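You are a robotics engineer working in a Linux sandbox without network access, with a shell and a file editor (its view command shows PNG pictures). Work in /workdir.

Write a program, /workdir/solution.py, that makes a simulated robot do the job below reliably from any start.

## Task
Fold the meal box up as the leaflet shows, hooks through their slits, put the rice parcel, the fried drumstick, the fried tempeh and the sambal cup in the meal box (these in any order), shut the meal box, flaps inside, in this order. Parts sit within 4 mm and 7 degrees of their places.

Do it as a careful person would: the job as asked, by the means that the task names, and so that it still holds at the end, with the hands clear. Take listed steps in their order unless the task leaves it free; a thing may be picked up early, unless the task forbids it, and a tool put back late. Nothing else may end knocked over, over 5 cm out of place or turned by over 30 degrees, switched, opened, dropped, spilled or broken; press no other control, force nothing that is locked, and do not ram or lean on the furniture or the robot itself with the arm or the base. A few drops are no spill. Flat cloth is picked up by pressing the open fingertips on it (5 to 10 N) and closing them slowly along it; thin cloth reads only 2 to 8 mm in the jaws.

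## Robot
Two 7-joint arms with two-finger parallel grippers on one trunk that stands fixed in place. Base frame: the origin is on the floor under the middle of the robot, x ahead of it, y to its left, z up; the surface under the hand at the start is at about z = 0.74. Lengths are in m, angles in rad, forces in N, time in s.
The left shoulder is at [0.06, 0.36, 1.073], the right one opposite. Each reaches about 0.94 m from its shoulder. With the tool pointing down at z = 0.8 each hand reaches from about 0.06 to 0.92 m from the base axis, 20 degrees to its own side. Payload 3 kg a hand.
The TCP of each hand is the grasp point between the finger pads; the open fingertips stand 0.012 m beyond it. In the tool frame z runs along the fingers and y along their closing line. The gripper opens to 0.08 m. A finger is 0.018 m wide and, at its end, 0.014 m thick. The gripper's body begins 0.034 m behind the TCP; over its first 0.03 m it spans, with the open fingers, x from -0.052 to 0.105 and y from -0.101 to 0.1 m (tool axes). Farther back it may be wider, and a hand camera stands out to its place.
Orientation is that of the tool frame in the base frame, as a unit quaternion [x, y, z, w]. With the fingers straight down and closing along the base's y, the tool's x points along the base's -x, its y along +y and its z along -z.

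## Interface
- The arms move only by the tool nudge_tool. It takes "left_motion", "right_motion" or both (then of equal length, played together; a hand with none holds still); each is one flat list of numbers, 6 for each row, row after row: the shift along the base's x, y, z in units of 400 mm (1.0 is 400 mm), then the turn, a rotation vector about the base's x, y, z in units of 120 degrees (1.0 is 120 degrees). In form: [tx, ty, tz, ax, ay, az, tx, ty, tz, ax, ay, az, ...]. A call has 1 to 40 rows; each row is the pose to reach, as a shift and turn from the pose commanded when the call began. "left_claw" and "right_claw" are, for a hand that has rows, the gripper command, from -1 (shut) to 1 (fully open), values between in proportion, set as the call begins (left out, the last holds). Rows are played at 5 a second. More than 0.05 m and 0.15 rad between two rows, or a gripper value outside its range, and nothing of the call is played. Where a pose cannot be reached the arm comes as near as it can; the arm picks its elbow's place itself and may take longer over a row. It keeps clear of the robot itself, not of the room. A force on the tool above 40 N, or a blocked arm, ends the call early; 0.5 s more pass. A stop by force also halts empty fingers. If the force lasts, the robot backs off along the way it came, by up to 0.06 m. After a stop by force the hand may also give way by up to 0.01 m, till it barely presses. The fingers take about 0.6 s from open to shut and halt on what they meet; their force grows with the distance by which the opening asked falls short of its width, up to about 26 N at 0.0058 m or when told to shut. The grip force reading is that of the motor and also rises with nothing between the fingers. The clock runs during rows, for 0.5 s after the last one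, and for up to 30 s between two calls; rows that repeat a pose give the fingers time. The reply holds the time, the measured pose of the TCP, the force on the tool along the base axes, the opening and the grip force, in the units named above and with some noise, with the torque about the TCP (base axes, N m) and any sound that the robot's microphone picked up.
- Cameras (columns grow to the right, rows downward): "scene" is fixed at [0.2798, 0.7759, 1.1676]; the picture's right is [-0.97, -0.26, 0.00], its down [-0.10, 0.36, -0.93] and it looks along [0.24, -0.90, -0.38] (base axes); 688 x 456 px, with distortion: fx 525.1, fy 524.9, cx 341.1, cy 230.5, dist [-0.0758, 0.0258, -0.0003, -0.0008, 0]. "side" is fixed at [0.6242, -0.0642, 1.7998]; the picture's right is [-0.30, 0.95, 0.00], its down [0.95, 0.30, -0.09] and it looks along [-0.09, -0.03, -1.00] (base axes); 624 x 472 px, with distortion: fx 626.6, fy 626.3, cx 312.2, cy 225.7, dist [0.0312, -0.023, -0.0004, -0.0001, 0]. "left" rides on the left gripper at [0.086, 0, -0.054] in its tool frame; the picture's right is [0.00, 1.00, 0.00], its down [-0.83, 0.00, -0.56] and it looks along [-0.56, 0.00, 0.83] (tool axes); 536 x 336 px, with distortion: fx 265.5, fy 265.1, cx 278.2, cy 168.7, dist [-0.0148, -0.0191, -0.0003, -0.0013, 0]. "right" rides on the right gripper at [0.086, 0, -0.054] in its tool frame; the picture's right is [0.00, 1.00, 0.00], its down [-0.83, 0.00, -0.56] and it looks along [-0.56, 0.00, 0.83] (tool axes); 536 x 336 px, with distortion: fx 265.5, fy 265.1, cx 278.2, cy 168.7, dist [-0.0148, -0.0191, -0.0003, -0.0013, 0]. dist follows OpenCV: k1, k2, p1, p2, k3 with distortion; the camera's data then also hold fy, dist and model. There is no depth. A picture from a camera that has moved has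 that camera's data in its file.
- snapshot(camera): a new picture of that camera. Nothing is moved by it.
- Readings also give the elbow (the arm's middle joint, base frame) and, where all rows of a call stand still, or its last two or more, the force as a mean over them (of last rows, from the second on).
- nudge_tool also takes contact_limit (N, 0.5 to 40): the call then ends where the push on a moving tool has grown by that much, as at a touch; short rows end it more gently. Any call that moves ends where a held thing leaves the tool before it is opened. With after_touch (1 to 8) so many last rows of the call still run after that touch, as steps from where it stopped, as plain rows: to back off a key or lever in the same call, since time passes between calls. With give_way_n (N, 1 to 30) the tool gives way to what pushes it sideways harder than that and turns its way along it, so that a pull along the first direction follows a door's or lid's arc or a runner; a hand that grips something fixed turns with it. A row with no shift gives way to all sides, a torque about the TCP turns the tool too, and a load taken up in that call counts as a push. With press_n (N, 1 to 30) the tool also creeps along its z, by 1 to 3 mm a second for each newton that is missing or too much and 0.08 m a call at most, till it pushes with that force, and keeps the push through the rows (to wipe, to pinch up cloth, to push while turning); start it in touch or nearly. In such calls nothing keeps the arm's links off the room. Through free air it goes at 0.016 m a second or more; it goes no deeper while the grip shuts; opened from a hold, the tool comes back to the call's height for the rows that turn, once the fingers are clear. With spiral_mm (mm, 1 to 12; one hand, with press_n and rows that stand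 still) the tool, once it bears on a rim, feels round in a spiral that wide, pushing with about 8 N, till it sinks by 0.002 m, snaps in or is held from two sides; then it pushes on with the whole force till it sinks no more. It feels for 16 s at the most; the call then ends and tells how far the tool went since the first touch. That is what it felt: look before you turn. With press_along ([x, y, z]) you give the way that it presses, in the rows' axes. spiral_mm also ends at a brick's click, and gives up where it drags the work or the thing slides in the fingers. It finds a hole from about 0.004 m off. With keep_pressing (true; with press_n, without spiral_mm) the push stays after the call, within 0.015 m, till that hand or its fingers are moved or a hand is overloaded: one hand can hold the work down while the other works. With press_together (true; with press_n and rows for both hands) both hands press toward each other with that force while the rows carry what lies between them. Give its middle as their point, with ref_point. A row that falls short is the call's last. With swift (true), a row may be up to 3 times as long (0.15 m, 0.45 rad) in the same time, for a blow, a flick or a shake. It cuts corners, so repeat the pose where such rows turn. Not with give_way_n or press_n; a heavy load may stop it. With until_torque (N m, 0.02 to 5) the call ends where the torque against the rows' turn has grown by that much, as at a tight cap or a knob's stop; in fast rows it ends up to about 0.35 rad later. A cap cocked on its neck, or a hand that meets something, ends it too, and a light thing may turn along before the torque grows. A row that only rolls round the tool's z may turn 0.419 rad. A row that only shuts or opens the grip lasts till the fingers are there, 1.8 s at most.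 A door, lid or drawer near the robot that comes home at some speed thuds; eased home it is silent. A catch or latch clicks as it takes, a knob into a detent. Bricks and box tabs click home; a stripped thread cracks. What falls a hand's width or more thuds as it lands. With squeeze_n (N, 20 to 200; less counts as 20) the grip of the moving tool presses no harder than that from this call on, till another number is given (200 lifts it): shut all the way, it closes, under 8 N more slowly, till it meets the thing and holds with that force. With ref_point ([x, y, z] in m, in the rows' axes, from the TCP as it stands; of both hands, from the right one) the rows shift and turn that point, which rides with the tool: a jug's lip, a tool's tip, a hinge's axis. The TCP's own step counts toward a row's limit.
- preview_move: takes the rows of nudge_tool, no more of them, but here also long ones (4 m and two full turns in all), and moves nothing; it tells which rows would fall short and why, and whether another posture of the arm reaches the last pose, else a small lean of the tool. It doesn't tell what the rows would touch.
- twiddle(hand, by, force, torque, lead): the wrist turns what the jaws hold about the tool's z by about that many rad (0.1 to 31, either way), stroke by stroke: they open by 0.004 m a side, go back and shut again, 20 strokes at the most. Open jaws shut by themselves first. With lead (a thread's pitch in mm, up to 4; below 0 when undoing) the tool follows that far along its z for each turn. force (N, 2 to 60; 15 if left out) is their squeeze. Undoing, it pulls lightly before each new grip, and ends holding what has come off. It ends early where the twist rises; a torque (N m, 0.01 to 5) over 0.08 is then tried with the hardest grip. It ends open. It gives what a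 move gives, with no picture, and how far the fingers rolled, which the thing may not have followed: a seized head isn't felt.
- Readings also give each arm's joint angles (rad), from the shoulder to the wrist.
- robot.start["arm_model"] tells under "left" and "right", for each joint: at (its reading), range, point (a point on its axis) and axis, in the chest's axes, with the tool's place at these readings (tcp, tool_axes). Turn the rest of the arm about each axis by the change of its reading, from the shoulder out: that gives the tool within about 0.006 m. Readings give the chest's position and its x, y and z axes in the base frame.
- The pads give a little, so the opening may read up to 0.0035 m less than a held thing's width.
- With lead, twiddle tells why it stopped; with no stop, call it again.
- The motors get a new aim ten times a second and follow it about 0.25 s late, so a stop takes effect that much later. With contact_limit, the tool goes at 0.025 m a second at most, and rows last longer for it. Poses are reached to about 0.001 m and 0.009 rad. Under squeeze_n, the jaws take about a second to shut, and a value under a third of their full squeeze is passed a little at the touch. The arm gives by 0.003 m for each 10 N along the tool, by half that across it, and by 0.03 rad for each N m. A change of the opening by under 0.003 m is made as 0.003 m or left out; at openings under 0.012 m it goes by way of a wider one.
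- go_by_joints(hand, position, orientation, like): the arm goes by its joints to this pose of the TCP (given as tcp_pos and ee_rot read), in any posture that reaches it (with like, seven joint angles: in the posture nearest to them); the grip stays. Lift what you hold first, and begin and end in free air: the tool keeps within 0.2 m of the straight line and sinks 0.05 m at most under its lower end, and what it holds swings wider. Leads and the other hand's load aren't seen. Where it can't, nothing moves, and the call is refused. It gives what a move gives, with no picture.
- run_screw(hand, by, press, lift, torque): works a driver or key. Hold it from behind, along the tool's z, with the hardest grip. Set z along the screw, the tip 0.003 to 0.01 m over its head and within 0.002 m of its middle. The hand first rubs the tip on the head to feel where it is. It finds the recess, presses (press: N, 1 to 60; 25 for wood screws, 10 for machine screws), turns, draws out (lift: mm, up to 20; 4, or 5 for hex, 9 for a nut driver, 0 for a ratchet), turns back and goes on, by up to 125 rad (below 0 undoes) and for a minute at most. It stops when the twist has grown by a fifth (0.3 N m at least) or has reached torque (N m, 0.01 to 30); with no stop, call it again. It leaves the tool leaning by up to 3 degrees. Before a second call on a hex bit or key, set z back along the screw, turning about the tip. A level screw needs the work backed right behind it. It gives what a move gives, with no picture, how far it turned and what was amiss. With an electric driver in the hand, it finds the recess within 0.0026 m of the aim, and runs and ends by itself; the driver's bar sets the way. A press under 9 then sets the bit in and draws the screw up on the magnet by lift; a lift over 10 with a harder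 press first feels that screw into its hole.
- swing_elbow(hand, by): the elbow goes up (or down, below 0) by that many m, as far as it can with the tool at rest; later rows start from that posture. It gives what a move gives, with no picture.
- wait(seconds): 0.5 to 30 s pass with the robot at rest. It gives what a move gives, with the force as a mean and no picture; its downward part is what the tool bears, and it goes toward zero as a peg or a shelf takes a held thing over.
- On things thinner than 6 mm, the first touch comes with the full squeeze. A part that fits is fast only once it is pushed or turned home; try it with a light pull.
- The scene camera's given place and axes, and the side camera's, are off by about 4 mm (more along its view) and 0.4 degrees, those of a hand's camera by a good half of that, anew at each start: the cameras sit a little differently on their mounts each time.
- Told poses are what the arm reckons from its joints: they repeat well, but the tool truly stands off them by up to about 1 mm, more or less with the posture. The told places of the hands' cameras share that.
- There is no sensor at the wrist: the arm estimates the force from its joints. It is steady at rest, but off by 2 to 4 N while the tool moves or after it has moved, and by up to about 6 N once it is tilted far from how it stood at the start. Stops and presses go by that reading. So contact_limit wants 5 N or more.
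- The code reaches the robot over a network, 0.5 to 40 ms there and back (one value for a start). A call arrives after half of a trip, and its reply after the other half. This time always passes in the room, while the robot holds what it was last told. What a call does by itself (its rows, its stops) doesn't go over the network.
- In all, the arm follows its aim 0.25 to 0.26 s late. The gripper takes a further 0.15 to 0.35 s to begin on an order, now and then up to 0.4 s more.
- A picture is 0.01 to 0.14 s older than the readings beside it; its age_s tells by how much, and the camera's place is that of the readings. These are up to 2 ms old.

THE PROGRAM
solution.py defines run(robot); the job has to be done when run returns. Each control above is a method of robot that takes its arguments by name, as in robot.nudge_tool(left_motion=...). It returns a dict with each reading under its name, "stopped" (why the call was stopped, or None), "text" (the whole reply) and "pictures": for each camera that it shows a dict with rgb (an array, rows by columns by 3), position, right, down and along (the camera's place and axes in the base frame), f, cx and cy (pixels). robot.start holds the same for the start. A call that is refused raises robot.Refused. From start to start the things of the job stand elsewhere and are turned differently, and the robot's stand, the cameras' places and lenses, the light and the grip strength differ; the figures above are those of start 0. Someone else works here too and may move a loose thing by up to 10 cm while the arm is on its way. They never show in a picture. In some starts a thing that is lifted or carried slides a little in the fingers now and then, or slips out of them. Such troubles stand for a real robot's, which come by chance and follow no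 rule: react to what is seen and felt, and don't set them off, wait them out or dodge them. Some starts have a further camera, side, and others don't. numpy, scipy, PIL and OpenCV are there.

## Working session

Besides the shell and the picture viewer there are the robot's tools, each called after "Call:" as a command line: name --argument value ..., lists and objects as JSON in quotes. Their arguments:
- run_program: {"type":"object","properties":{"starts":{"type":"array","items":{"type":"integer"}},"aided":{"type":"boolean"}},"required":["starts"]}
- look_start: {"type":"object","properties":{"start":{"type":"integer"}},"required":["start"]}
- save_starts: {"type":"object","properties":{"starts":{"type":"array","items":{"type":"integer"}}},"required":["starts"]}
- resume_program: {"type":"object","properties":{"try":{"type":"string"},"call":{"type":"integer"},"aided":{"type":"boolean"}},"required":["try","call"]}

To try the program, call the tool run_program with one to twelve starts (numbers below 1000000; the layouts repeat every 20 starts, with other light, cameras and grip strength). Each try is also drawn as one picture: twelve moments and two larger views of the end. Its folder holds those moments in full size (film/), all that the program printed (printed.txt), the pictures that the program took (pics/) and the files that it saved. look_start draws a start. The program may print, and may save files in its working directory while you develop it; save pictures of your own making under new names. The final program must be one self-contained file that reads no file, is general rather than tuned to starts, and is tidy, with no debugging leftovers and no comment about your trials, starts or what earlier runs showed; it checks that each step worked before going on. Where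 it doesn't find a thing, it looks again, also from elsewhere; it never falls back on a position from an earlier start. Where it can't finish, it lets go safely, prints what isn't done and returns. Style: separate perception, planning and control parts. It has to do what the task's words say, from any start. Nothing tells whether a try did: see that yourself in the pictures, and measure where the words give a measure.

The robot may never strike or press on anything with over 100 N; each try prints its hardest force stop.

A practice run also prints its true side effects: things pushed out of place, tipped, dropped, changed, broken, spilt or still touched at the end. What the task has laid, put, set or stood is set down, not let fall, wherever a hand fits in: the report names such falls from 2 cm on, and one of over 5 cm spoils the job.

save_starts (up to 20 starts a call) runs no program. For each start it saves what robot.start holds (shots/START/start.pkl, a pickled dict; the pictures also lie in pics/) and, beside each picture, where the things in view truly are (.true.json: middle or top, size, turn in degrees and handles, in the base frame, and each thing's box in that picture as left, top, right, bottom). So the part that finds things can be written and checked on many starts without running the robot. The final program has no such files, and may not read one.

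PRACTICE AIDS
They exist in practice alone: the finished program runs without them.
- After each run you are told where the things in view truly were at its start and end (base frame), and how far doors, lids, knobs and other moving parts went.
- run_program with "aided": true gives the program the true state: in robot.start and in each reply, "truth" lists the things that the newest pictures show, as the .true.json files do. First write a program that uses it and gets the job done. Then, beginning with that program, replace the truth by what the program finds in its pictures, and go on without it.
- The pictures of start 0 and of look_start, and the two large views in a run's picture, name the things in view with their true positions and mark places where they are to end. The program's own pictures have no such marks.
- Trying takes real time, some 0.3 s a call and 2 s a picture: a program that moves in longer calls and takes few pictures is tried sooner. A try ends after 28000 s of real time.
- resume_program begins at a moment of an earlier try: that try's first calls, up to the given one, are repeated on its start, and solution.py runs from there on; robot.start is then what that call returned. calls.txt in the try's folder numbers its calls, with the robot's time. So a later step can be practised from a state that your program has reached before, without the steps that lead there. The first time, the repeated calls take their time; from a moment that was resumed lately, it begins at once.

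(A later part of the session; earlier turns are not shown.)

Call:
run_program --starts '[200,202,203,204,206,207,208,210,212,213,215,219]' --aided true

```text
start 200: the program ran to its end; ended at 840 s after 511 calls; force stops 0; side effects: none; picture: runs/068_start200/film.png
truly, at the start (base frame, m): meal box middle [0.578, -0.066, 0.741], turned 86.0 degrees; rice parcel middle [0.56, -0.395, 0.76], turned 132.0 degrees; meal box inside top [0.578, -0.066, 0.741], turned 86.0 degrees; fried drumstick middle [0.51, 0.307, 0.759], turned 94.0 degrees; fried tempeh middle [0.601, 0.321, 0.753], turned 80.0 degrees; sambal cup middle [0.626, -0.327, 0.757], turned 136.0 degrees; yellow tray middle [0.536, 0.32, 0.746], turned 86.0 degrees; meal box back left hook middle [0.493, -0.196, 0.741], turned to 0.0 degrees (shut 90.0, open 0.0); pink tray middle [0.588, -0.366, 0.746], turned 136.0 degrees; meal box back left corner tab middle [0.486, -0.169, 0.741], turned to 0.0 degrees (shut 90.0, open 0.0); meal box left wall middle [0.57, -0.183, 0.741], turned to 0.0 degrees (shut 90.0, open 0.0); meal box front right hook middle [0.663, 0.063, 0.741], turned to 0.0 degrees (shut 90.0, open 0.0); meal box right wall middle [0.586, 0.051, 0.741], turned to 0.0 degrees (shut 90.0, open 0.0); meal box left lid wing middle [0.399, -0.15, 0.741], turned to 0.0 degrees (shut 90.0, open 0.0); meal box front left hook middle [0.645, -0.206, 0.741], turned to 0.0 degrees (shut 90.0, open 0.0); meal box back right hook middle [0.511, 0.074, 0.741], turned to 0.0 degrees (shut 90.0, open 0.0)
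truly, at the end (base frame, m): meal box middle [0.462, -0.002, 0.741], turned -89.0 degrees; meal box right lid wing middle [0.466, -0.087, 0.788], turned to 92.6 degrees (shut 90.0, open 0.0); meal box left lid wing middle [0.463, 0.083, 0.788], turned to 92.5 degrees (shut 90.0, open 0.0); meal box right wall middle [0.464, -0.09, 0.77], turned to 89.6 degrees (shut 90.0, open 0.0); meal box left wall middle [0.461, 0.087, 0.77], turned to 89.6 degrees (shut 90.0, open 0.0); meal box back right corner tab middle [0.504, -0.091, 0.768], turned to 89.6 degrees (shut 90.0, open 0.0); meal box back left corner tab middle [0.501, 0.089, 0.768], turned to 89.5 degrees (shut 90.0, open 0.0); meal box front right corner tab middle [0.424, -0.093, 0.768], turned to 89.6 degrees (shut 90.0, open 0.0); meal box front left corner tab middle [0.421, 0.088, 0.768], turned to 89.6 degrees (shut 90.0, open 0.0); meal box back left hook middle [0.48, 0.084, 0.759], turned to 92.2 degrees (shut 90.0, open 0.0); meal box lid middle [0.464, -0.002, 0.798], turned to 91.0 degrees (shut 90.0, open 0.0); meal box tuck flap middle [0.406, -0.003, 0.785], turned to 86.6 degrees (shut 90.0, open 0.0); meal box back wall middle [0.521, -0.001, 0.769], turned to 88.9 degrees (shut 90.0, open 0.0); meal box front wall middle [0.404, -0.003, 0.769], turned to 89.7 degrees (shut 90.0, open 0.0); yellow tray middle [0.536, 0.32, 0.746], turned 86.0 degrees; pink tray middle [0.588, -0.366, 0.746], turned 136.0 degrees
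truly, parts that move: meal box back left hook turns from 90 (shut) to 0 (open) degrees: 0 at the start, -0.3 to 172 on the way, 92.2 at the end; meal box back left corner tab turns from 90 (shut) to 0 (open) degrees: 0 at the start, -0.2 to 122.6 on the way, 89.5 at the end; meal box left wall turns from 90 (shut) to 0 (open) degrees: 0 at the start, 0 to 168.6 on the way, 89.6 at the end; meal box front right hook turns from 90 (shut) to 0 (open) degrees: 0 at the start, -0.3 to 172 on the way, 94.5 at the end; meal box right wall turns from 90 (shut) to 0 (open) degrees: 0 at the start, 0 to 168.4 on the way, 89.6 at the end; meal box left lid wing turns from 90 (shut) to 0 (open) degrees: 0 at the start, -0.1 to 172 on the way, 92.5 at the end; meal box front left hook turns from 90 (shut) to 0 (open) degrees: 0 at the start, -0.1 to 172 on the way, 92 at the end; meal box back right hook turns from 90 (shut) to 0 (open) degrees: 0 at the start, -0.2 to 172 on the way, 92.4 at the end
The meal box is folded, filled and shut.

start 202: the program ran to its end; ended at 905 s after 540 calls; force stops 0; side effects: none; picture: runs/068_start202/film.png
truly, at the start (base frame, m): meal box middle [0.573, -0.093, 0.741], turned -97.0 degrees; rice parcel middle [0.581, -0.472, 0.76], turned 44.0 degrees; meal box inside top [0.573, -0.093, 0.741], turned -97.0 degrees; fried drumstick middle [0.711, 0.249, 0.759], turned 64.0 degrees; fried tempeh middle [0.797, 0.216, 0.753], turned 50.0 degrees; sambal cup middle [0.652, -0.536, 0.757], turned 48.0 degrees; yellow tray middle [0.74, 0.248, 0.746], turned 56.0 degrees; meal box front left hook middle [0.515, 0.051, 0.741], turned to 0.0 degrees (shut 90.0, open 0.0); meal box left wall middle [0.588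, 0.023, 0.741], turned to 0.0 degrees (shut 90.0, open 0.0); meal box back left hook middle [0.666, 0.031, 0.741], turned to 0.0 degrees (shut 90.0, open 0.0); meal box front left corner tab middle [0.503, 0.026, 0.741], turned to 0.0 degrees (shut 90.0, open 0.0); meal box back left corner tab middle [0.672, 0.004, 0.741], turned to 0.0 degrees (shut 90.0, open 0.0); pink tray middle [0.611, -0.499, 0.746], turned 48.0 degrees; meal box front right hook middle [0.481, -0.218, 0.741], turned to 0.0 degrees (shut 90.0, open 0.0); meal box left lid wing middle [0.757, -0.021, 0.741], turned to 0.0 degrees (shut 90.0, open 0.0); meal box right wall middle [0.558, -0.21, 0.741], turned to 0.0 degrees (shut 90.0, open 0.0)
truly, at the end (base frame, m): meal box middle [0.562, 0.007, 0.741], turned -93.0 degrees; fried drumstick middle [0.571, 0.058, 0.756], turned 70.0 degrees; meal box left lid wing middle [0.569, 0.092, 0.789], turned to 92.9 degrees (shut 90.0, open 0.0); meal box right lid wing middle [0.559, -0.079, 0.789], turned to 92.6 degrees (shut 90.0, open 0.0); meal box left wall middle [0.568, 0.095, 0.77], turned to 89.6 degrees (shut 90.0, open 0.0); meal box right wall middle [0.557, -0.082, 0.77], turned to 89.6 degrees (shut 90.0, open 0.0); meal box back left corner tab middle [0.608, 0.094, 0.768], turned to 89.7 degrees (shut 90.0, open 0.0); meal box back right corner tab middle [0.597, -0.086, 0.768], turned to 89.7 degrees (shut 90.0, open 0.0); meal box front left corner tab middle [0.528, 0.099, 0.768], turned to 89.6 degrees (shut 90.0, open 0.0); meal box front right corner tab middle [0.517, -0.081, 0.768], turned to 89.7 degrees (shut 90.0, open 0.0); meal box lid middle [0.564, 0.007, 0.799], turned to 90.2 degrees (shut 90.0, open 0.0);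 meal box tuck flap middle [0.506, 0.01, 0.786], turned to 87.2 degrees (shut 90.0, open 0.0); meal box back wall middle [0.621, 0.003, 0.769], turned to 89.2 degrees (shut 90.0, open 0.0); meal box front wall middle [0.504, 0.01, 0.769], turned to 89.2 degrees (shut 90.0, open 0.0); yellow tray middle [0.74, 0.248, 0.746], turned 56.0 degrees; pink tray middle [0.611, -0.499, 0.746], turned 48.0 degrees
truly, parts that move: meal box front left hook turns from 90 (shut) to 0 (open) degrees: 0 at the start, -0.1 to 172 on the way, 92.7 at the end; meal box left wall turns from 90 (shut) to 0 (open) degrees: 0 at the start, 0 to 168.4 on the way, 89.6 at the end; meal box back left hook turns from 90 (shut) to 0 (open) degrees: 0 at the start, -0.2 to 172 on the way, 92.5 at the end; meal box front left corner tab turns from 90 (shut) to 0 (open) degrees: 0 at the start, -0.1 to 90.6 on the way, 89.6 at the end; meal box back left corner tab turns from 90 (shut) to 0 (open) degrees: 0 at the start, -0.2 to 126.2 on the way, 89.7 at the end; meal box front right hook turns from 90 (shut) to 0 (open) degrees: 0 at the start, -0.2 to 172 on the way, 92.6 at the end; meal box left lid wing turns from 90 (shut) to 0 (open) degrees: 0 at the start, -3.4 to 172 on the way, 92.9 at the end; meal box right wall turns from 90 (shut) to 0 (open) degrees: 0 at the start, 0 to 168.6 on the way, 89.6 at the end
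The meal box is folded, filled and shut.

start 203: the program ran to its end; ended at 824 s after 505 calls; force stops 0; side effects: none; picture: runs/068_start203/film.png
truly, at the start (base frame, m): meal box middle [0.523, 0.017, 0.741], turned 129.0 degrees; rice parcel middle [0.605, -0.369, 0.76], turned 109.0 degrees; meal box inside top [0.523, 0.017, 0.741], turned 129.0 degrees; fried drumstick middle [0.521, 0.34, 0.759], turned 165.0 degrees; fried tempeh middle [0.538, 0.431, 0.753], turned 151.0 degrees; sambal cup middle [0.692, -0.333, 0.757], turned 113.0 degrees; meal box left lid wing middle [0.448, -0.166, 0.741], turned to 0.0 degrees (shut 90.0, open 0.0); meal box back left hook middle [0.548, -0.136, 0.741], turned to 0.0 degrees (shut 90.0, open 0.0); meal box back left corner tab middle [0.525, -0.121, 0.741], turned to 0.0 degrees (shut 90.0, open 0.0); pink tray middle [0.642, -0.354, 0.746], turned 113.0 degrees; meal box left wall middle [0.596, -0.074, 0.741], turned to 0.0 degrees (shut 90.0, open 0.0); meal box front right corner tab middle [0.521, 0.156, 0.741], turned to 0.0 degrees (shut 90.0, open 0.0); meal box front right hook middle [0.497, 0.17, 0.741], turned to 0.0 degrees (shut 90.0, open 0.0); meal box lid middle [0.388, -0.091, 0.741], turned to -0.0 degrees (shut 90.0, open 0.0); yellow tray middle [0.517, 0.369, 0.746], turned 157.0 degrees; meal box back wall middle [0.455, -0.037, 0.741], turned to -0.0 degrees (shut 90.0, open 0.0)
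truly, at the end (base frame, m): meal box middle [0.44, 0.003, 0.741], turned -90.0 degrees; rice parcel middle [0.458, -0.048, 0.757], turned 87.0 degrees; meal box left lid wing middle [0.441, 0.089, 0.789], turned to 92.2 degrees (shut 90.0, open 0.0); meal box right lid wing middle [0.442, -0.082, 0.789], turned to 92.7 degrees (shut 90.0, open 0.0); meal box left wall middle [0.439, 0.092, 0.77], turned to 89.6 degrees (shut 90.0, open 0.0); meal box right wall middle [0.44, -0.085, 0.77], turned to 89.7 degrees (shut 90.0, open 0.0); meal box back left corner tab middle [0.479, 0.094, 0.768], turned to 89.7 degrees (shut 90.0, open 0.0); meal box back right corner tab middle [0.48, -0.087, 0.768], turned to 89.7 degrees (shut 90.0, open 0.0); meal box front left corner tab middle [0.399, 0.093, 0.768], turned to 89.6 degrees (shut 90.0, open 0.0); meal box front right corner tab middle [0.401, -0.087, 0.768], turned to 89.6 degrees (shut 90.0, open 0.0); meal box back right hook middle [0.459, -0.082, 0.759], turned to 92.7 degrees (shut 90.0, open 0.0); meal box lid middle [0.442, 0.003, 0.799], turned to 90.2 degrees (shut 90.0, open 0.0); meal box tuck flap middle [0.384, 0.003, 0.786], turned to 87.4 degrees (shut 90.0, open 0.0); meal box back wall middle [0.498, 0.004, 0.769], turned to 88.9 degrees (shut 90.0, open 0.0); meal box front wall middle [0.381, 0.003, 0.769], turned to 89.7 degrees (shut 90.0, open 0.0); yellow tray middle [0.517, 0.369, 0.746], turned 157.0 degrees
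truly, parts that move: meal box left lid wing turns from 90 (shut) to 0 (open) degrees: 0 at the start, -0.3 to 172 on the way, 92.2 at the end; meal box back left hook turns from 90 (shut) to 0 (open) degrees: 0 at the start, -0.2 to 172 on the way, 92.1 at the end; meal box back left corner tab turns from 90 (shut) to 0 (open) degrees: 0 at the start, -0.2 to 122.7 on the way, 89.7 at the end; meal box left wall turns from 90 (shut) to 0 (open) degrees: 0 at the start, 0 to 167.5 on the way, 89.6 at the end; meal box front right corner tab turns from 90 (shut) to 0 (open) degrees: 0 at the start, -0.2 to 90.6 on the way, 89.6 at the end; meal box front right hook turns from 90 (shut) to 0 (open) degrees: 0 at the start, -0.1 to 172 on the way, 92.5 at the end; meal box lid turns from 90 (shut) to 0 (open) degrees: -0 at the start, -1.2 to 90.2 on the way, 90.2 at the end; meal box back wall turns from 90 (shut) to 0 (open) degrees: -0 at the start, -0 to 90.5 on the way, 88.9 at the end
The meal box is folded, filled and shut.

start 204: the program ran to its end; ended at 886 s after 523 calls; force stops 0; side effects: none; picture: runs/068_start204/film.png
truly, at the start (base frame, m): meal box middle [0.52, 0.014, 0.741], turned -58.0 degrees; rice parcel middle [0.53, -0.273, 0.76], turned -97.0 degrees; meal box inside top [0.52, 0.014, 0.741], turned -58.0 degrees; fried drumstick middle [0.525, 0.302, 0.759], turned -111.0 degrees; fried tempeh middle [0.437, 0.327, 0.753], turned -125.0 degrees; sambal cup middle [0.435, -0.268, 0.757], turned -93.0 degrees; meal box front right hook middle [0.528, -0.141, 0.741], turned to 0.0 degrees (shut 90.0, open 0.0); meal box front right corner tab middle [0.506, -0.124, 0.741], turned to 0.0 degrees (shut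 90.0, open 0.0); meal box right wall middle [0.583, -0.085, 0.741], turned to 0.0 degrees (shut 90.0, open 0.0); pink tray middle [0.49, -0.271, 0.746], turned -93.0 degrees; meal box back right hook middle [0.657, -0.059, 0.741], turned to 0.0 degrees (shut 90.0, open 0.0); meal box back left hook middle [0.512, 0.169, 0.741], turned to 0.0 degrees (shut 90.0, open 0.0); meal box back left corner tab middle [0.534, 0.152, 0.741], turned to 0.0 degrees (shut 90.0, open 0.0); meal box back right corner tab middle [0.651, -0.032, 0.741], turned to 0.0 degrees (shut 90.0, open 0.0); meal box left lid wing middle [0.615, 0.187, 0.741], turned to 0.0 degrees (shut 90.0, open 0.0); meal box front wall middle [0.447, -0.033, 0.741], turned to -0.0 degrees (shut 90.0, open 0.0)
truly, at the end (base frame, m): meal box middle [0.452, 0.0, 0.741], turned -91.0 degrees; rice parcel middle [0.47, -0.049, 0.757], turned -98.0 degrees; meal box left lid wing middle [0.455, 0.085, 0.789], turned to 93.1 degrees (shut 90.0, open 0.0); meal box right lid wing middle [0.454, -0.085, 0.789], turned to 93.0 degrees (shut 90.0, open 0.0); meal box left wall middle [0.453, 0.089, 0.77], turned to 89.7 degrees (shut 90.0, open 0.0); meal box right wall middle [0.452, -0.088, 0.77], turned to 89.6 degrees (shut 90.0, open 0.0); meal box back left corner tab middle [0.493, 0.09, 0.768], turned to 89.7 degrees (shut 90.0, open 0.0); meal box back right corner tab middle [0.492, -0.09, 0.768], turned to 89.7 degrees (shut 90.0, open 0.0); meal box front left corner tab middle [0.414, 0.091, 0.768], turned to 89.6 degrees (shut 90.0, open 0.0); meal box front right corner tab middle [0.412, -0.09, 0.768], turned to 89.6 degrees (shut 90.0, open 0.0); meal box lid middle [0.454, 0.0, 0.799], turned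 to 90.4 degrees (shut 90.0, open 0.0); meal box tuck flap middle [0.396, 0.001, 0.786], turned to 87.1 degrees (shut 90.0, open 0.0); pink tray middle [0.49, -0.271, 0.746], turned -93.0 degrees; yellow tray middle [0.496, 0.3, 0.746], turned -119.0 degrees; meal box back wall middle [0.511, 0.0, 0.769], turned to 88.8 degrees (shut 90.0, open 0.0); meal box front wall middle [0.394, 0.001, 0.769], turned to 89.7 degrees (shut 90.0, open 0.0)
truly, parts that move: meal box front right hook turns from 90 (shut) to 0 (open) degrees: 0 at the start, -0.1 to 172 on the way, 92.4 at the end; meal box front right corner tab turns from 90 (shut) to 0 (open) degrees: 0 at the start, -0.2 to 90.6 on the way, 89.6 at the end; meal box right wall turns from 90 (shut) to 0 (open) degrees: 0 at the start, 0 to 168.1 on the way, 89.6 at the end; meal box back right hook turns from 90 (shut) to 0 (open) degrees: 0 at the start, -0.2 to 172 on the way, 92.4 at the end; meal box back left hook turns from 90 (shut) to 0 (open) degrees: 0 at the start, -0.2 to 172 on the way, 91.6 at the end; meal box back left corner tab turns from 90 (shut) to 0 (open) degrees: 0 at the start, -0.2 to 126.1 on the way, 89.7 at the end; meal box back right corner tab turns from 90 (shut) to 0 (open) degrees: 0 at the start, -0.2 to 121.8 on the way, 89.7 at the end; meal box left lid wing turns from 90 (shut) to 0 (open) degrees: 0 at the start, -0.4 to 172 on the way, 93.1 at the end
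The meal box is folded, filled and shut.

start 206: the program ran to its end; ended at 892 s after 526 calls; force stops 0; side effects: none; picture: runs/068_start206/film.png
truly, at the start (base frame, m): meal box middle [0.503, -0.11, 0.741], turned -127.0 degrees; rice parcel middle [0.647, -0.543, 0.76], turned -67.0 degrees; meal box inside top [0.503, -0.11, 0.741], turned -127.0 degrees; fried drumstick middle [0.546, 0.187, 0.759], turned -76.0 degrees; fried tempeh middle [0.459, 0.158, 0.753], turned -90.0 degrees; sambal cup middle [0.563, -0.587, 0.757], turned -63.0 degrees; pink tray middle [0.612, -0.562, 0.746], turned -63.0 degrees; meal box front left corner tab middle [0.5, 0.029, 0.741], turned to 0.0 degrees (shut 90.0, open 0.0); meal box front wall middle [0.434, -0.057, 0.741], turned to -0.0 degrees (shut 90.0, open 0.0); meal box front left hook middle [0.523, 0.044, 0.741], turned to 0.0 degrees (shut 90.0, open 0.0); meal box back right hook middle [0.482, -0.264, 0.741], turned to 0.0 degrees (shut 90.0, open 0.0); meal box right lid wing middle [0.583, -0.29, 0.741], turned to 0.0 degrees (shut 90.0, open 0.0); meal box back right corner tab middle [0.505, -0.248, 0.741], turned to 0.0 degrees (shut 90.0, open 0.0); yellow tray middle [0.523, 0.17, 0.746], turned -84.0 degrees; meal box left wall middle [0.573, -0.016, 0.741], turned to 0.0 degrees (shut 90.0, open 0.0); meal box front right corner tab middle [0.369, -0.145, 0.741], turned to 0.0 degrees (shut 90.0, open 0.0)
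truly, at the end (base frame, m): meal box middle [0.459, -0.106, 0.741], turned -89.0 degrees; rice parcel middle [0.479, -0.156, 0.757], turned -90.0 degrees; meal box right lid wing middle [0.463, -0.191, 0.788], turned to 93.1 degrees (shut 90.0, open 0.0); meal box left lid wing middle [0.459, -0.021, 0.788], turned to 92.9 degrees (shut 90.0, open 0.0); meal box right wall middle [0.461, -0.194, 0.77], turned to 89.6 degrees (shut 90.0, open 0.0); meal box left wall middle [0.457, -0.018, 0.77], turned to 89.9 degrees (shut 90.0, open 0.0); meal box back right corner tab middle [0.501, -0.195, 0.768], turned to 89.6 degrees (shut 90.0, open 0.0); meal box front right corner tab middle [0.421, -0.197, 0.768], turned to 89.6 degrees (shut 90.0, open 0.0); meal box front left corner tab middle [0.417, -0.017, 0.768], turned to 89.8 degrees (shut 90.0, open 0.0); meal box back left corner tab middle [0.497, -0.015, 0.768], turned to 89.7 degrees (shut 90.0, open 0.0); meal box back right hook middle [0.48, -0.191, 0.759], turned to 92.1 degrees (shut 90.0, open 0.0); meal box lid middle [0.461, -0.106, 0.798], turned to 91.0 degrees (shut 90.0, open 0.0); meal box tuck flap middle [0.403, -0.107, 0.785], turned to 86.2 degrees (shut 90.0, open 0.0); yellow tray middle [0.523, 0.17, 0.746], turned -84.0 degrees; meal box back wall middle [0.518, -0.104, 0.769], turned to 88.9 degrees (shut 90.0, open 0.0); meal box front wall middle [0.401, -0.107, 0.769], turned to 89.4 degrees (shut 90.0, open 0.0)
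truly, parts that move: meal box front left corner tab turns from 90 (shut) to 0 (open) degrees: 0 at the start, -0.2 to 90.7 on the way, 89.8 at the end; meal box front wall turns from 90 (shut) to 0 (open) degrees: -0 at the start, -0 to 90.5 on the way, 89.4 at the end; meal box front left hook turns from 90 (shut) to 0 (open) degrees: 0 at the start, -0.2 to 172 on the way, 92.2 at the end; meal box back right hook turns from 90 (shut) to 0 (open) degrees: 0 at the start, -0.2 to 172 on the way, 92.1 at the end; meal box right lid wing turns from 90 (shut) to 0 (open) degrees: 0 at the start, -0.2 to 172 on the way, 93.1 at the end; meal box back right corner tab turns from 90 (shut) to 0 (open) degrees: 0 at the start, -0.2 to 124.9 on the way, 89.6 at the end; meal box left wall turns from 90 (shut) to 0 (open) degrees: 0 at the start, 0 to 168.6 on the way, 89.9 at the end; meal box front right corner tab turns from 90 (shut) to 0 (open) degrees: 0 at the start, -0.2 to 90.6 on the way, 89.6 at the end
The meal box is folded, filled and shut.

start 207: the program ran to its end; ended at 852 s after 506 calls; force stops 0; side effects: none; picture: runs/068_start207/film.png
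truly, at the start (base frame, m): meal box middle [0.521, 0.113, 0.741], turned -158.0 degrees; rice parcel middle [0.526, -0.342, 0.76], turned 109.0 degrees; meal box inside top [0.521, 0.113, 0.741], turned -158.0 degrees; fried drumstick middle [0.644, 0.393, 0.759], turned 84.0 degrees; fried tempeh middle [0.735, 0.391, 0.753], turned 70.0 degrees; sambal cup middle [0.614, -0.305, 0.757], turned 113.0 degrees; meal box tuck flap middle [0.611, -0.113, 0.741], turned to 0.0 degrees (shut 90.0, open 0.0); meal box lid middle [0.585, -0.048, 0.741], turned to -0.0 degrees (shut 90.0, open 0.0); meal box left lid wing middle [0.673, -0.012, 0.741], turned to 0.0 degrees (shut 90.0, open 0.0); meal box front left corner tab middle [0.59, 0.233, 0.741], turned to 0.0 degrees (shut 90.0, open 0.0); meal box front wall middle [0.488, 0.194, 0.741], turned to -0.0 degrees (shut 90.0, open 0.0); leaflet middle [0.881, 0.021, 0.873], turned -100.0 degrees; meal box front left hook middle [0.618, 0.234, 0.741], turned to 0.0 degrees (shut 90.0, open 0.0); meal box right lid wing middle [0.496, -0.083, 0.741], turned to 0.0 degrees (shut 90.0, open 0.0); yellow tray middle [0.671, 0.402, 0.746], turned 76.0 degrees; meal box back wall middle [0.553, 0.032, 0.741], turned to -0.0 degrees (shut 90.0, open 0.0)
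truly, at the end (base frame, m): meal box middle [0.46, -0.001, 0.741], turned -89.0 degrees; fried drumstick middle [0.458, 0.04, 0.756], turned 87.0 degrees; meal box right lid wing middle [0.463, -0.086, 0.788], turned to 92.8 degrees (shut 90.0, open 0.0); meal box left lid wing middle [0.459, 0.084, 0.788], turned to 92.1 degrees (shut 90.0, open 0.0); meal box right wall middle [0.462, -0.09, 0.77], turned to 89.6 degrees (shut 90.0, open 0.0); meal box left wall middle [0.457, 0.087, 0.77], turned to 89.6 degrees (shut 90.0, open 0.0); meal box back right corner tab middle [0.502, -0.09, 0.768], turned to 89.6 degrees (shut 90.0, open 0.0); meal box front right corner tab middle [0.422, -0.092, 0.768], turned to 89.6 degrees (shut 90.0, open 0.0); meal box front left corner tab middle [0.418, 0.088, 0.768], turned to 89.8 degrees (shut 90.0, open 0.0); meal box back left corner tab middle [0.497, 0.09, 0.768], turned to 89.7 degrees (shut 90.0, open 0.0); meal box back left hook middle [0.476, 0.085, 0.759], turned to 92.6 degrees (shut 90.0, open 0.0); meal box lid middle [0.461, -0.001, 0.798], turned to 90.5 degrees (shut 90.0, open 0.0); meal box tuck flap middle [0.403, -0.003, 0.785], turned to 87.5 degrees (shut 90.0, open 0.0); meal box back wall middle [0.518, 0.0, 0.769], turned to 89.4 degrees (shut 90.0, open 0.0); meal box front wall middle [0.401, -0.003, 0.769], turned to 89.6 degrees (shut 90.0, open 0.0); pink tray middle [0.563, -0.326, 0.746], turned 113.0 degrees
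truly, parts that move: meal box tuck flap turns from 90 (shut) to 0 (open) degrees: 0 at the start, -0.8 to 108.2 on the way, 87.5 at the end; meal box lid turns from 90 (shut) to 0 (open) degrees: -0 at the start, -2.9 to 90.5 on the way, 90.5 at the end; meal box left lid wing turns from 90 (shut) to 0 (open) degrees: 0 at the start, -0.3 to 172 on the way, 92.1 at the end; meal box front left corner tab turns from 90 (shut) to 0 (open) degrees: 0 at the start, -0.2 to 90.7 on the way, 89.8 at the end; meal box front wall turns from 90 (shut) to 0 (open) degrees: -0 at the start, -0 to 90.5 on the way, 89.6 at the end; meal box front left hook turns from 90 (shut) to 0 (open) degrees: 0 at the start, -0.1 to 172 on the way, 92.3 at the end; meal box right lid wing turns from 90 (shut) to 0 (open) degrees: 0 at the start, -0.2 to 172 on the way, 92.8 at the end; meal box back wall turns from 90 (shut) to 0 (open) degrees: -0 at the start, -0 to 90.6 on the way, 89.4 at the end
The meal box is folded, filled and shut.

start 208: the program ran to its end; ended at 863 s after 507 calls; force stops 0; side effects: none; picture: runs/068_start208/film.png
truly, at the start (base frame, m): meal box middle [0.623, 0.013, 0.741], turned -169.0 degrees; rice parcel middle [0.602, -0.333, 0.76], turned 23.0 degrees; meal box inside top [0.623, 0.013, 0.741], turned -169.0 degrees; fried drumstick middle [0.676, 0.365, 0.759], turned 45.0 degrees; fried tempeh middle [0.746, 0.306, 0.753], turned 31.0 degrees; sambal cup middle [0.645, -0.418, 0.757], turned 27.0 degrees; meal box tuck flap middle [0.671, -0.226, 0.741], turned to 0.0 degrees (shut 90.0, open 0.0); meal box lid middle [0.657, -0.157, 0.741], turned to -0.0 degrees (shut 90.0, open 0.0); meal box right lid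 wing middle [0.563, -0.176, 0.741], turned to 0.0 degrees (shut 90.0, open 0.0); pink tray middle [0.62, -0.369, 0.746], turned 27.0 degrees; meal box left lid wing middle [0.751, -0.138, 0.741], turned to 0.0 degrees (shut 90.0, open 0.0); meal box back wall middle [0.64, -0.073, 0.741], turned to -0.0 degrees (shut 90.0, open 0.0); meal box back right corner tab middle [0.533, -0.093, 0.741], turned to 0.0 degrees (shut 90.0, open 0.0); meal box back right hook middle [0.505, -0.089, 0.741], turned to 0.0 degrees (shut 90.0, open 0.0); meal box front wall middle [0.605, 0.098, 0.741], turned to -0.0 degrees (shut 90.0, open 0.0); meal box front left corner tab middle [0.712, 0.118, 0.741], turned to 0.0 degrees (shut 90.0, open 0.0)
truly, at the end (base frame, m): meal box middle [0.552, 0.004, 0.741], turned -91.0 degrees; meal box left lid wing middle [0.556, 0.089, 0.788], turned to 93.8 degrees (shut 90.0, open 0.0); meal box right lid wing middle [0.553, -0.081, 0.788], turned to 92.5 degrees (shut 90.0, open 0.0); meal box left wall middle [0.554, 0.093, 0.77], turned to 89.6 degrees (shut 90.0, open 0.0); meal box right wall middle [0.551, -0.084, 0.77], turned to 89.7 degrees (shut 90.0, open 0.0); meal box back left corner tab middle [0.594, 0.094, 0.768], turned to 89.7 degrees (shut 90.0, open 0.0); meal box back right corner tab middle [0.591, -0.087, 0.768], turned to 89.7 degrees (shut 90.0, open 0.0); meal box front left corner tab middle [0.514, 0.095, 0.768], turned to 89.6 degrees (shut 90.0, open 0.0); meal box front right corner tab middle [0.511, -0.085, 0.768], turned to 89.8 degrees (shut 90.0, open 0.0); meal box back left hook middle [0.572, 0.089, 0.759], turned to 92.8 degrees (shut 90.0, open 0.0); meal box lid middle [0.554, 0.004, 0.798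], turned to 91.0 degrees (shut 90.0, open 0.0); meal box tuck flap middle [0.496, 0.005, 0.784], turned to 86.5 degrees (shut 90.0, open 0.0); meal box back wall middle [0.611, 0.003, 0.769], turned to 89.2 degrees (shut 90.0, open 0.0); meal box front wall middle [0.494, 0.005, 0.769], turned to 89.2 degrees (shut 90.0, open 0.0); pink tray middle [0.62, -0.369, 0.746], turned 27.0 degrees; yellow tray middle [0.703, 0.355, 0.746], turned 37.0 degrees
truly, parts that move: meal box tuck flap turns from 90 (shut) to 0 (open) degrees: 0 at the start, -0.7 to 107.8 on the way, 86.5 at the end; meal box lid turns from 90 (shut) to 0 (open) degrees: -0 at the start, -2.6 to 91 on the way, 91 at the end; meal box right lid wing turns from 90 (shut) to 0 (open) degrees: 0 at the start, -1.6 to 172 on the way, 92.5 at the end; meal box left lid wing turns from 90 (shut) to 0 (open) degrees: 0 at the start, -2.1 to 172 on the way, 93.8 at the end; meal box back wall turns from 90 (shut) to 0 (open) degrees: -0 at the start, -0 to 90.5 on the way, 89.2 at the end; meal box back right corner tab turns from 90 (shut) to 0 (open) degrees: 0 at the start, -0.2 to 124.5 on the way, 89.7 at the end; meal box back right hook turns from 90 (shut) to 0 (open) degrees: 0 at the start, -0.2 to 172 on the way, 92.5 at the end; meal box front wall turns from 90 (shut) to 0 (open) degrees: -0 at the start, -0 to 90.5 on the way, 89.2 at the end
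The meal box is folded, filled and shut.

start 210: the program ran to its end; ended at 886 s after 527 calls; force stops 0; side effects: none; picture: runs/068_start210/film.png
truly, at the start (base frame, m): meal box middle [0.686, -0.259, 0.741], turned 54.0 degrees; rice parcel middle [0.685, -0.539, 0.76], turned 24.0 degrees; meal box inside top [0.686, -0.259, 0.741], turned 54.0 degrees; fried drumstick middle [0.627, 0.257, 0.759], turned 18.0 degrees; fried tempeh middle [0.663, 0.172, 0.753], turned 4.0 degrees; sambal cup middle [0.73, -0.623, 0.757], turned 28.0 degrees; meal box left wall middle [0.617, -0.354, 0.741], turned to 0.0 degrees (shut 90.0, open 0.0); meal box back left hook middle [0.545, -0.324, 0.741], turned to 0.0 degrees (shut 90.0, open 0.0); meal box front left hook middle [0.668, -0.413, 0.741], turned to 0.0 degrees (shut 90.0, open 0.0); meal box back left corner tab middle [0.553, -0.297, 0.741], turned to 0.0 degrees (shut 90.0, open 0.0); meal box front left corner tab middle [0.691, -0.398, 0.741], turned to 0.0 degrees (shut 90.0, open 0.0); meal box tuck flap middle [0.489, -0.116, 0.741], turned to 0.0 degrees (shut 90.0, open 0.0); meal box left lid wing middle [0.49, -0.235, 0.741], turned to 0.0 degrees (shut 90.0, open 0.0); meal box right lid wing middle [0.603, -0.08, 0.741], turned to 0.0 degrees (shut 90.0, open 0.0); meal box back wall middle [0.616, -0.208, 0.741], turned to -0.0 degrees (shut 90.0, open 0.0); meal box front wall middle [0.756, -0.31, 0.741], turned to -0.0 degrees (shut 90.0, open 0.0)
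truly, at the end (base frame, m): meal box middle [0.544, -0.068, 0.741], turned -90.0 degrees; meal box inside top [0.544, -0.068, 0.741], turned -90.0 degrees; meal box right lid wing middle [0.546, -0.153, 0.79], turned to 94.3 degrees (shut 90.0, open 0.0); meal box left lid wing middle [0.546, 0.017, 0.79], turned to 92.6 degrees (shut 90.0, open 0.0); meal box right wall middle [0.544, -0.157, 0.77], turned to 89.6 degrees (shut 90.0, open 0.0); meal box left wall middle [0.544, 0.02, 0.77], turned to 89.6 degrees (shut 90.0, open 0.0); meal box back right corner tab middle [0.584, -0.159, 0.768], turned to 89.7 degrees (shut 90.0, open 0.0); meal box front right corner tab middle [0.505, -0.159, 0.768], turned to 89.6 degrees (shut 90.0, open 0.0); meal box back left corner tab middle [0.584, 0.022, 0.768], turned to 89.8 degrees (shut 90.0, open 0.0); meal box front left corner tab middle [0.505, 0.022, 0.768], turned to 89.6 degrees (shut 90.0, open 0.0); meal box back left hook middle [0.563, 0.017, 0.759], turned to 92.3 degrees (shut 90.0, open 0.0); meal box lid middle [0.546, -0.068, 0.8], turned to 89.1 degrees (shut 90.0, open 0.0); meal box tuck flap middle [0.488, -0.068, 0.787], turned to 89.2 degrees (shut 90.0, open 0.0); meal box back wall middle [0.603, -0.068, 0.769], turned to 89.5 degrees (shut 90.0, open 0.0); meal box front wall middle [0.486, -0.068, 0.769], turned to 89.9 degrees (shut 90.0, open 0.0); yellow tray middle [0.646, 0.235, 0.746], turned 10.0 degrees
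truly, parts that move: meal box left wall turns from 90 (shut) to 0 (open) degrees: 0 at the start, 0 to 168.4 on the way, 89.6 at the end; meal box back left hook turns from 90 (shut) to 0 (open) degrees: 0 at the start, -0.1 to 172 on the way, 92.3 at the end; meal box front left hook turns from 90 (shut) to 0 (open) degrees: 0 at the start, -0.1 to 172 on the way, 92.2 at the end; meal box back left corner tab turns from 90 (shut) to 0 (open) degrees: 0 at the start, -0.1 to 125.9 on the way, 89.8 at the end; meal box front left corner tab turns from 90 (shut) to 0 (open) degrees: 0 at the start, -0.2 to 90.6 on the way, 89.6 at the end; meal box tuck flap turns from 90 (shut) to 0 (open) degrees: 0 at the start, -0.9 to 109.7 on the way, 89.2 at the end; meal box left lid wing turns from 90 (shut) to 0 (open) degrees: 0 at the start, -1.1 to 172 on the way, 92.6 at the end; meal box right lid wing turns from 90 (shut) to 0 (open) degrees: 0 at the start, -2.7 to 172 on the way, 94.3 at the end
The meal box is folded, filled and shut.

start 212: the program ran to its end; ended at 846 s after 505 calls; force stops 0; side effects: none; picture: runs/068_start212/film.png
truly, at the start (base frame, m): meal box middle [0.687, 0.057, 0.741], turned 103.0 degrees; rice parcel middle [0.524, -0.214, 0.76], turned 4.0 degrees; meal box inside top [0.687, 0.057, 0.741], turned 103.0 degrees; fried drumstick middle [0.688, 0.405, 0.759], turned -34.0 degrees; fried tempeh middle [0.643, 0.325, 0.753], turned -48.0 degrees; sambal cup middle [0.537, -0.308, 0.757], turned 8.0 degrees; pink tray middle [0.53, -0.254, 0.746], turned 8.0 degrees; meal box left lid wing middle [0.539, -0.074, 0.741], turned to 0.0 degrees (shut 90.0, open 0.0); meal box back left hook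 middle [0.642, -0.092, 0.741], turned to 0.0 degrees (shut 90.0, open 0.0); meal box back left corner tab middle [0.627, -0.068, 0.741], turned to 0.0 degrees (shut 90.0, open 0.0); meal box tuck flap middle [0.449, 0.003, 0.741], turned to 0.0 degrees (shut 90.0, open 0.0); meal box lid middle [0.518, 0.019, 0.741], turned to -0.0 degrees (shut 90.0, open 0.0); meal box back right hook middle [0.583, 0.172, 0.741], turned to 0.0 degrees (shut 90.0, open 0.0); meal box back right corner tab middle [0.579, 0.144, 0.741], turned to 0.0 degrees (shut 90.0, open 0.0); meal box right lid wing middle [0.497, 0.112, 0.741], turned to 0.0 degrees (shut 90.0, open 0.0); meal box back wall middle [0.602, 0.038, 0.741], turned to -0.0 degrees (shut 90.0, open 0.0)
truly, at the end (base frame, m): meal box middle [0.551, 0.061, 0.741], turned -92.0 degrees; rice parcel middle [0.568, 0.01, 0.757], turned -93.0 degrees; meal box left lid wing middle [0.556, 0.147, 0.788], turned to 92.2 degrees (shut 90.0, open 0.0); meal box right lid wing middle [0.551, -0.024, 0.788], turned to 92.7 degrees (shut 90.0, open 0.0); meal box left wall middle [0.554, 0.15, 0.77], turned to 89.6 degrees (shut 90.0, open 0.0); meal box right wall middle [0.548, -0.027, 0.77], turned to 89.9 degrees (shut 90.0, open 0.0); meal box back left corner tab middle [0.594, 0.15, 0.768], turned to 89.7 degrees (shut 90.0, open 0.0); meal box back right corner tab middle [0.588, -0.03, 0.768], turned to 89.7 degrees (shut 90.0, open 0.0); meal box front left corner tab middle [0.514, 0.153, 0.768], turned to 89.6 degrees (shut 90.0, open 0.0); meal box front right corner tab middle [0.509, -0.028, 0.768], turned to 89.6 degrees (shut 90.0, open 0.0); meal box back right hook middle [0.567, -0.024, 0.759], turned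 to 92.6 degrees (shut 90.0, open 0.0); meal box lid middle [0.553, 0.061, 0.797], turned to 91.7 degrees (shut 90.0, open 0.0); meal box tuck flap middle [0.495, 0.063, 0.783], turned to 86.0 degrees (shut 90.0, open 0.0); meal box back wall middle [0.61, 0.06, 0.769], turned to 89.1 degrees (shut 90.0, open 0.0); meal box front wall middle [0.493, 0.063, 0.769], turned to 89.5 degrees (shut 90.0, open 0.0); pink tray middle [0.53, -0.254, 0.746], turned 8.0 degrees
truly, parts that move: meal box left lid wing turns from 90 (shut) to 0 (open) degrees: 0 at the start, -2.9 to 172 on the way, 92.2 at the end; meal box back left hook turns from 90 (shut) to 0 (open) degrees: 0 at the start, -0.1 to 172 on the way, 92.8 at the end; meal box back left corner tab turns from 90 (shut) to 0 (open) degrees: 0 at the start, -0.2 to 125.4 on the way, 89.7 at the end; meal box tuck flap turns from 90 (shut) to 0 (open) degrees: 0 at the start, 0 to 114.1 on the way, 86 at the end; meal box lid turns from 90 (shut) to 0 (open) degrees: -0 at the start, -4 to 91.7 on the way, 91.7 at the end; meal box back right hook turns from 90 (shut) to 0 (open) degrees: 0 at the start, -0.3 to 172 on the way, 92.6 at the end; meal box back right corner tab turns from 90 (shut) to 0 (open) degrees: 0 at the start, -0.2 to 127.3 on the way, 89.7 at the end; meal box right lid wing turns from 90 (shut) to 0 (open) degrees: 0 at the start, -0.8 to 172 on the way, 92.7 at the end
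The meal box is folded, filled and shut.

start 213: the program ran to its end; ended at 894 s after 524 calls; force stops 0; side effects: none; picture: runs/068_start213/film.png
truly, at the start (base frame, m): meal box middle [0.528, -0.153, 0.741], turned -51.0 degrees; rice parcel middle [0.61, -0.501, 0.76], turned -70.0 degrees; meal box inside top [0.528, -0.153, 0.741], turned -51.0 degrees; fried drumstick middle [0.555, 0.211, 0.759], turned 8.0 degrees; fried tempeh middle [0.574, 0.122, 0.753], turned -6.0 degrees; sambal cup middle [0.523, -0.539, 0.757], turned -66.0 degrees; meal box front right corner tab middle [0.53, -0.292, 0.741], turned to 0.0 degrees (shut 90.0, open 0.0); meal box front right hook middle [0.554, -0.306, 0.741], turned to 0.0 degrees (shut 90.0, open 0.0); meal box front wall middle [0.461, -0.208, 0.741], turned to -0.0 degrees (shut 90.0, open 0.0); meal box back left hook middle [0.501, 0.0, 0.741], turned to 0.0 degrees (shut 90.0, open 0.0); meal box left wall middle [0.454, -0.062, 0.741], turned to 0.0 degrees (shut 90.0, open 0.0); meal box back left corner tab middle [0.525, -0.015, 0.741], turned to 0.0 degrees (shut 90.0, open 0.0); meal box right wall middle [0.602, -0.244, 0.741], turned to 0.0 degrees (shut 90.0, open 0.0); meal box front left hook middle [0.383, -0.097, 0.741], turned to 0.0 degrees (shut 90.0, open 0.0); meal box front left corner tab middle [0.393, -0.123, 0.741], turned to 0.0 degrees (shut 90.0, open 0.0); meal box left lid wing middle [0.601, 0.03, 0.741], turned to 0.0 degrees (shut 90.0, open 0.0)
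truly, at the end (base frame, m): meal box middle [0.499, -0.116, 0.741], turned -89.0 degrees; rice parcel middle [0.519, -0.164, 0.757], turned -90.0 degrees; meal box right lid wing middle [0.503, -0.202, 0.789], turned to 89.8 degrees (shut 90.0, open 0.0); meal box left lid wing middle [0.499, -0.03, 0.789], turned to 92.4 degrees (shut 90.0, open 0.0); meal box right wall middle [0.501, -0.204, 0.77], turned to 89.6 degrees (shut 90.0, open 0.0); meal box left wall middle [0.497, -0.027, 0.77], turned to 89.6 degrees (shut 90.0, open 0.0); meal box back right corner tab middle [0.541, -0.205, 0.768], turned to 89.7 degrees (shut 90.0, open 0.0); meal box back left corner tab middle [0.537, -0.025, 0.768], turned to 89.7 degrees (shut 90.0, open 0.0); meal box front right corner tab middle [0.461, -0.207, 0.768], turned to 89.6 degrees (shut 90.0, open 0.0); meal box front left corner tab middle [0.457, -0.027, 0.768], turned to 89.8 degrees (shut 90.0, open 0.0); meal box lid middle [0.501, -0.116, 0.799], turned to 90.5 degrees (shut 90.0, open 0.0); meal box tuck flap middle [0.443, -0.117, 0.786], turned to 87.0 degrees (shut 90.0, open 0.0); meal box back wall middle [0.558, -0.115, 0.769], turned to 88.9 degrees (shut 90.0, open 0.0); meal box front wall middle [0.44, -0.117, 0.769], turned to 89.6 degrees (shut 90.0, open 0.0); yellow tray middle [0.569, 0.187, 0.746], turned 0.0 degrees; pink tray middle [0.573, -0.517, 0.746], turned -66.0 degrees
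truly, parts that move: meal box front right corner tab turns from 90 (shut) to 0 (open) degrees: 0 at the start, -0.2 to 90.6 on the way, 89.6 at the end; meal box front right hook turns from 90 (shut) to 0 (open) degrees: 0 at the start, -0.1 to 172 on the way, 92.1 at the end; meal box front wall turns from 90 (shut) to 0 (open) degrees: -0 at the start, -0 to 90.5 on the way, 89.6 at the end; meal box back left hook turns from 90 (shut) to 0 (open) degrees: 0 at the start, -0.1 to 172 on the way, 92.9 at the end; meal box left wall turns from 90 (shut) to 0 (open) degrees: 0 at the start, 0 to 168.9 on the way, 89.6 at the end; meal box back left corner tab turns from 90 (shut) to 0 (open) degrees: 0 at the start, -0.2 to 125.3 on the way, 89.7 at the end; meal box right wall turns from 90 (shut) to 0 (open) degrees: 0 at the start, 0 to 167.7 on the way, 89.6 at the end; meal box front left hook turns from 90 (shut) to 0 (open) degrees: 0 at the start, 0 to 172 on the way, 92.6 at the end
The meal box is folded, filled and shut.

start 215: the program ran to its end; ended at 997 s after 582 calls; force stops 0; side effects: none; picture: runs/068_start215/film.png
truly, at the start (base frame, m): meal box middle [0.553, -0.203, 0.741], turned -106.0 degrees; rice parcel middle [0.658, -0.466, 0.76], turned 67.0 degrees; meal box inside top [0.553, -0.203, 0.741], turned -106.0 degrees; fried drumstick middle [0.722, 0.155, 0.759], turned -38.0 degrees; fried tempeh middle [0.671, 0.079, 0.753], turned -52.0 degrees; sambal cup middle [0.748, -0.497, 0.757], turned 71.0 degrees; meal box back right hook middle [0.588, -0.354, 0.741], turned to 0.0 degrees (shut 90.0, open 0.0); meal box back right corner tab middle [0.605, -0.332, 0.741], turned to 0.0 degrees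 (shut 90.0, open 0.0); meal box right wall middle [0.52, -0.316, 0.741], turned to 0.0 degrees (shut 90.0, open 0.0); meal box front right hook middle [0.442, -0.311, 0.741], turned to 0.0 degrees (shut 90.0, open 0.0); meal box right lid wing middle [0.692, -0.344, 0.741], turned to 0.0 degrees (shut 90.0, open 0.0); meal box front right corner tab middle [0.441, -0.283, 0.741], turned to 0.0 degrees (shut 90.0, open 0.0); pink tray middle [0.696, -0.479, 0.746], turned 71.0 degrees; yellow tray middle [0.714, 0.127, 0.746], turned -46.0 degrees; meal box back wall middle [0.637, -0.228, 0.741], turned to -0.0 degrees (shut 90.0, open 0.0); meal box lid middle [0.72, -0.252, 0.741], turned to -0.0 degrees (shut 90.0, open 0.0)
truly, at the end (base frame, m): meal box middle [0.548, -0.144, 0.741], turned -88.0 degrees; fried drumstick middle [0.551, -0.09, 0.756], turned 88.0 degrees; meal box right lid wing middle [0.553, -0.229, 0.788], turned to 92.6 degrees (shut 90.0, open 0.0); meal box left lid wing middle [0.547, -0.058, 0.788], turned to 92.4 degrees (shut 90.0, open 0.0); meal box right wall middle [0.55, -0.232, 0.77], turned to 89.6 degrees (shut 90.0, open 0.0); meal box left wall middle [0.545, -0.055, 0.77], turned to 89.7 degrees (shut 90.0, open 0.0); meal box back right corner tab middle [0.59, -0.233, 0.768], turned to 89.5 degrees (shut 90.0, open 0.0); meal box back left corner tab middle [0.585, -0.052, 0.768], turned to 89.6 degrees (shut 90.0, open 0.0); meal box front right corner tab middle [0.511, -0.235, 0.768], turned to 89.4 degrees (shut 90.0, open 0.0); meal box front left corner tab middle [0.505, -0.055, 0.768], turned to 89.4 degrees (shut 90.0, open 0.0); meal box lid middle [0.55, -0.144, 0.798], turned to 91.4 degrees (shut 90.0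, open 0.0); meal box tuck flap middle [0.491, -0.145, 0.784], turned to 85.9 degrees (shut 90.0, open 0.0); meal box back wall middle [0.606, -0.142, 0.769], turned to 88.9 degrees (shut 90.0, open 0.0); meal box front wall middle [0.489, -0.145, 0.769], turned to 89.4 degrees (shut 90.0, open 0.0); yellow tray middle [0.714, 0.127, 0.746], turned -46.0 degrees; pink tray middle [0.696, -0.479, 0.746], turned 71.0 degrees
truly, parts that move: meal box back right hook turns from 90 (shut) to 0 (open) degrees: 0 at the start, -0.3 to 172 on the way, 82.7 at the end; meal box back right corner tab turns from 90 (shut) to 0 (open) degrees: 0 at the start, -0.1 to 123.1 on the way, 89.5 at the end; meal box right wall turns from 90 (shut) to 0 (open) degrees: 0 at the start, 0 to 167.9 on the way, 89.6 at the end; meal box front right hook turns from 90 (shut) to 0 (open) degrees: 0 at the start, -0.1 to 172 on the way, 92.4 at the end; meal box right lid wing turns from 90 (shut) to 0 (open) degrees: 0 at the start, -3.4 to 172 on the way, 92.6 at the end; meal box front right corner tab turns from 90 (shut) to 0 (open) degrees: 0 at the start, -0.2 to 90.6 on the way, 89.4 at the end; meal box back wall turns from 90 (shut) to 0 (open) degrees: -0 at the start, -0.3 to 90.5 on the way, 88.9 at the end; meal box lid turns from 90 (shut) to 0 (open) degrees: -0 at the start, -6.3 to 91.4 on the way, 91.4 at the end
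Setback in trying to shut the lid with its flaps inside: an arm fell short of its pose
Setback in trying to shut the lid with its flaps inside: an arm fell short of its pose
The meal box is folded, filled and shut.

start 219: the program ran to its end; ended at 898 s after 522 calls; force stops 0; side effects: none; picture: runs/068_start219/film.png
truly, at the start (base frame, m): meal box middle [0.587, 0.01, 0.741], turned -104.0 degrees; rice parcel middle [0.615, -0.447, 0.76], turned -138.0 degrees; meal box inside top [0.587, 0.01, 0.741], turned -104.0 degrees; fried drumstick middle [0.546, 0.284, 0.759], turned 61.0 degrees; fried tempeh middle [0.63, 0.246, 0.753], turned 47.0 degrees; sambal cup middle [0.547, -0.38, 0.757], turned -134.0 degrees; meal box front left hook middle [0.546, 0.16, 0.741], turned to 0.0 degrees (shut 90.0, open 0.0); meal box left wall middle [0.615, 0.124, 0.741], turned to 0.0 degrees (shut 90.0, open 0.0); meal box front left corner tab middle [0.53, 0.137, 0.741], turned to 0.0 degrees (shut 90.0, open 0.0); meal box back left hook middle [0.694, 0.123, 0.741], turned to 0.0 degrees (shut 90.0, open 0.0); yellow tray middle [0.575, 0.281, 0.746], turned 53.0 degrees; meal box back left corner tab middle [0.696, 0.095, 0.741], turned to 0.0 degrees (shut 90.0, open 0.0); meal box front wall middle [0.503, 0.031, 0.741], turned to -0.0 degrees (shut 90.0, open 0.0); meal box back wall middle [0.671, -0.011, 0.741], turned to -0.0 degrees (shut 90.0, open 0.0); meal box left lid wing middle [0.778, 0.061, 0.741], turned to 0.0 degrees (shut 90.0, open 0.0); pink tray middle [0.587, -0.419, 0.746], turned -134.0 degrees
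truly, at the end (base frame, m): meal box middle [0.522, -0.015, 0.741], turned -90.0 degrees; meal box left lid wing middle [0.524, 0.071, 0.789], turned to 93.1 degrees (shut 90.0, open 0.0); meal box right lid wing middle [0.523, -0.1, 0.789], turned to 92.9 degrees (shut 90.0, open 0.0); meal box left wall middle [0.522, 0.074, 0.77], turned to 89.6 degrees (shut 90.0, open 0.0); meal box right wall middle [0.521, -0.103, 0.77], turned to 89.6 degrees (shut 90.0, open 0.0); meal box back left corner tab middle [0.562, 0.075, 0.768], turned to 89.6 degrees (shut 90.0, open 0.0); meal box front left corner tab middle [0.482, 0.076, 0.768], turned to 89.7 degrees (shut 90.0, open 0.0); meal box back right corner tab middle [0.561, -0.105, 0.768], turned to 89.7 degrees (shut 90.0, open 0.0); meal box front right corner tab middle [0.481, -0.105, 0.768], turned to 89.5 degrees (shut 90.0, open 0.0); meal box back right hook middle [0.54, -0.1, 0.759], turned to 92.3 degrees (shut 90.0, open 0.0); meal box lid middle [0.523, -0.015, 0.798], turned to 90.5 degrees (shut 90.0, open 0.0); meal box tuck flap middle [0.465, -0.014, 0.785], turned to 87.4 degrees (shut 90.0, open 0.0); meal box back wall middle [0.58, -0.015, 0.769], turned to 89.3 degrees (shut 90.0, open 0.0); meal box front wall middle [0.463, -0.014, 0.769], turned to 89.6 degrees (shut 90.0, open 0.0); yellow tray middle [0.575, 0.281, 0.746], turned 53.0 degrees; pink tray middle [0.587, -0.419, 0.746], turned -134.0 degrees
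truly, parts that move: meal box front left hook turns from 90 (shut) to 0 (open) degrees: 0 at the start, -0.1 to 172 on the way, 92.3 at the end; meal box left wall turns from 90 (shut) to 0 (open) degrees: 0 at the start, 0 to 167.5 on the way, 89.6 at the end; meal box front left corner tab turns from 90 (shut) to 0 (open) degrees: 0 at the start, -0.2 to 90.6 on the way, 89.7 at the end; meal box back left hook turns from 90 (shut) to 0 (open) degrees: 0 at the start, -0.2 to 172 on the way, 92.2 at the end; meal box back left corner tab turns from 90 (shut) to 0 (open) degrees: 0 at the start, -0.2 to 123.3 on the way, 89.6 at the end; meal box front wall turns from 90 (shut) to 0 (open) degrees: -0 at the start, -0 to 90.5 on the way, 89.6 at the end; meal box back wall turns from 90 (shut) to 0 (open) degrees: -0 at the start, -0 to 90.5 on the way, 89.3 at the end; meal box left lid wing turns from 90 (shut) to 0 (open) degrees: 0 at the start, -0.2 to 172 on the way, 93.1 at the end
The meal box is folded, filled and shut.
```

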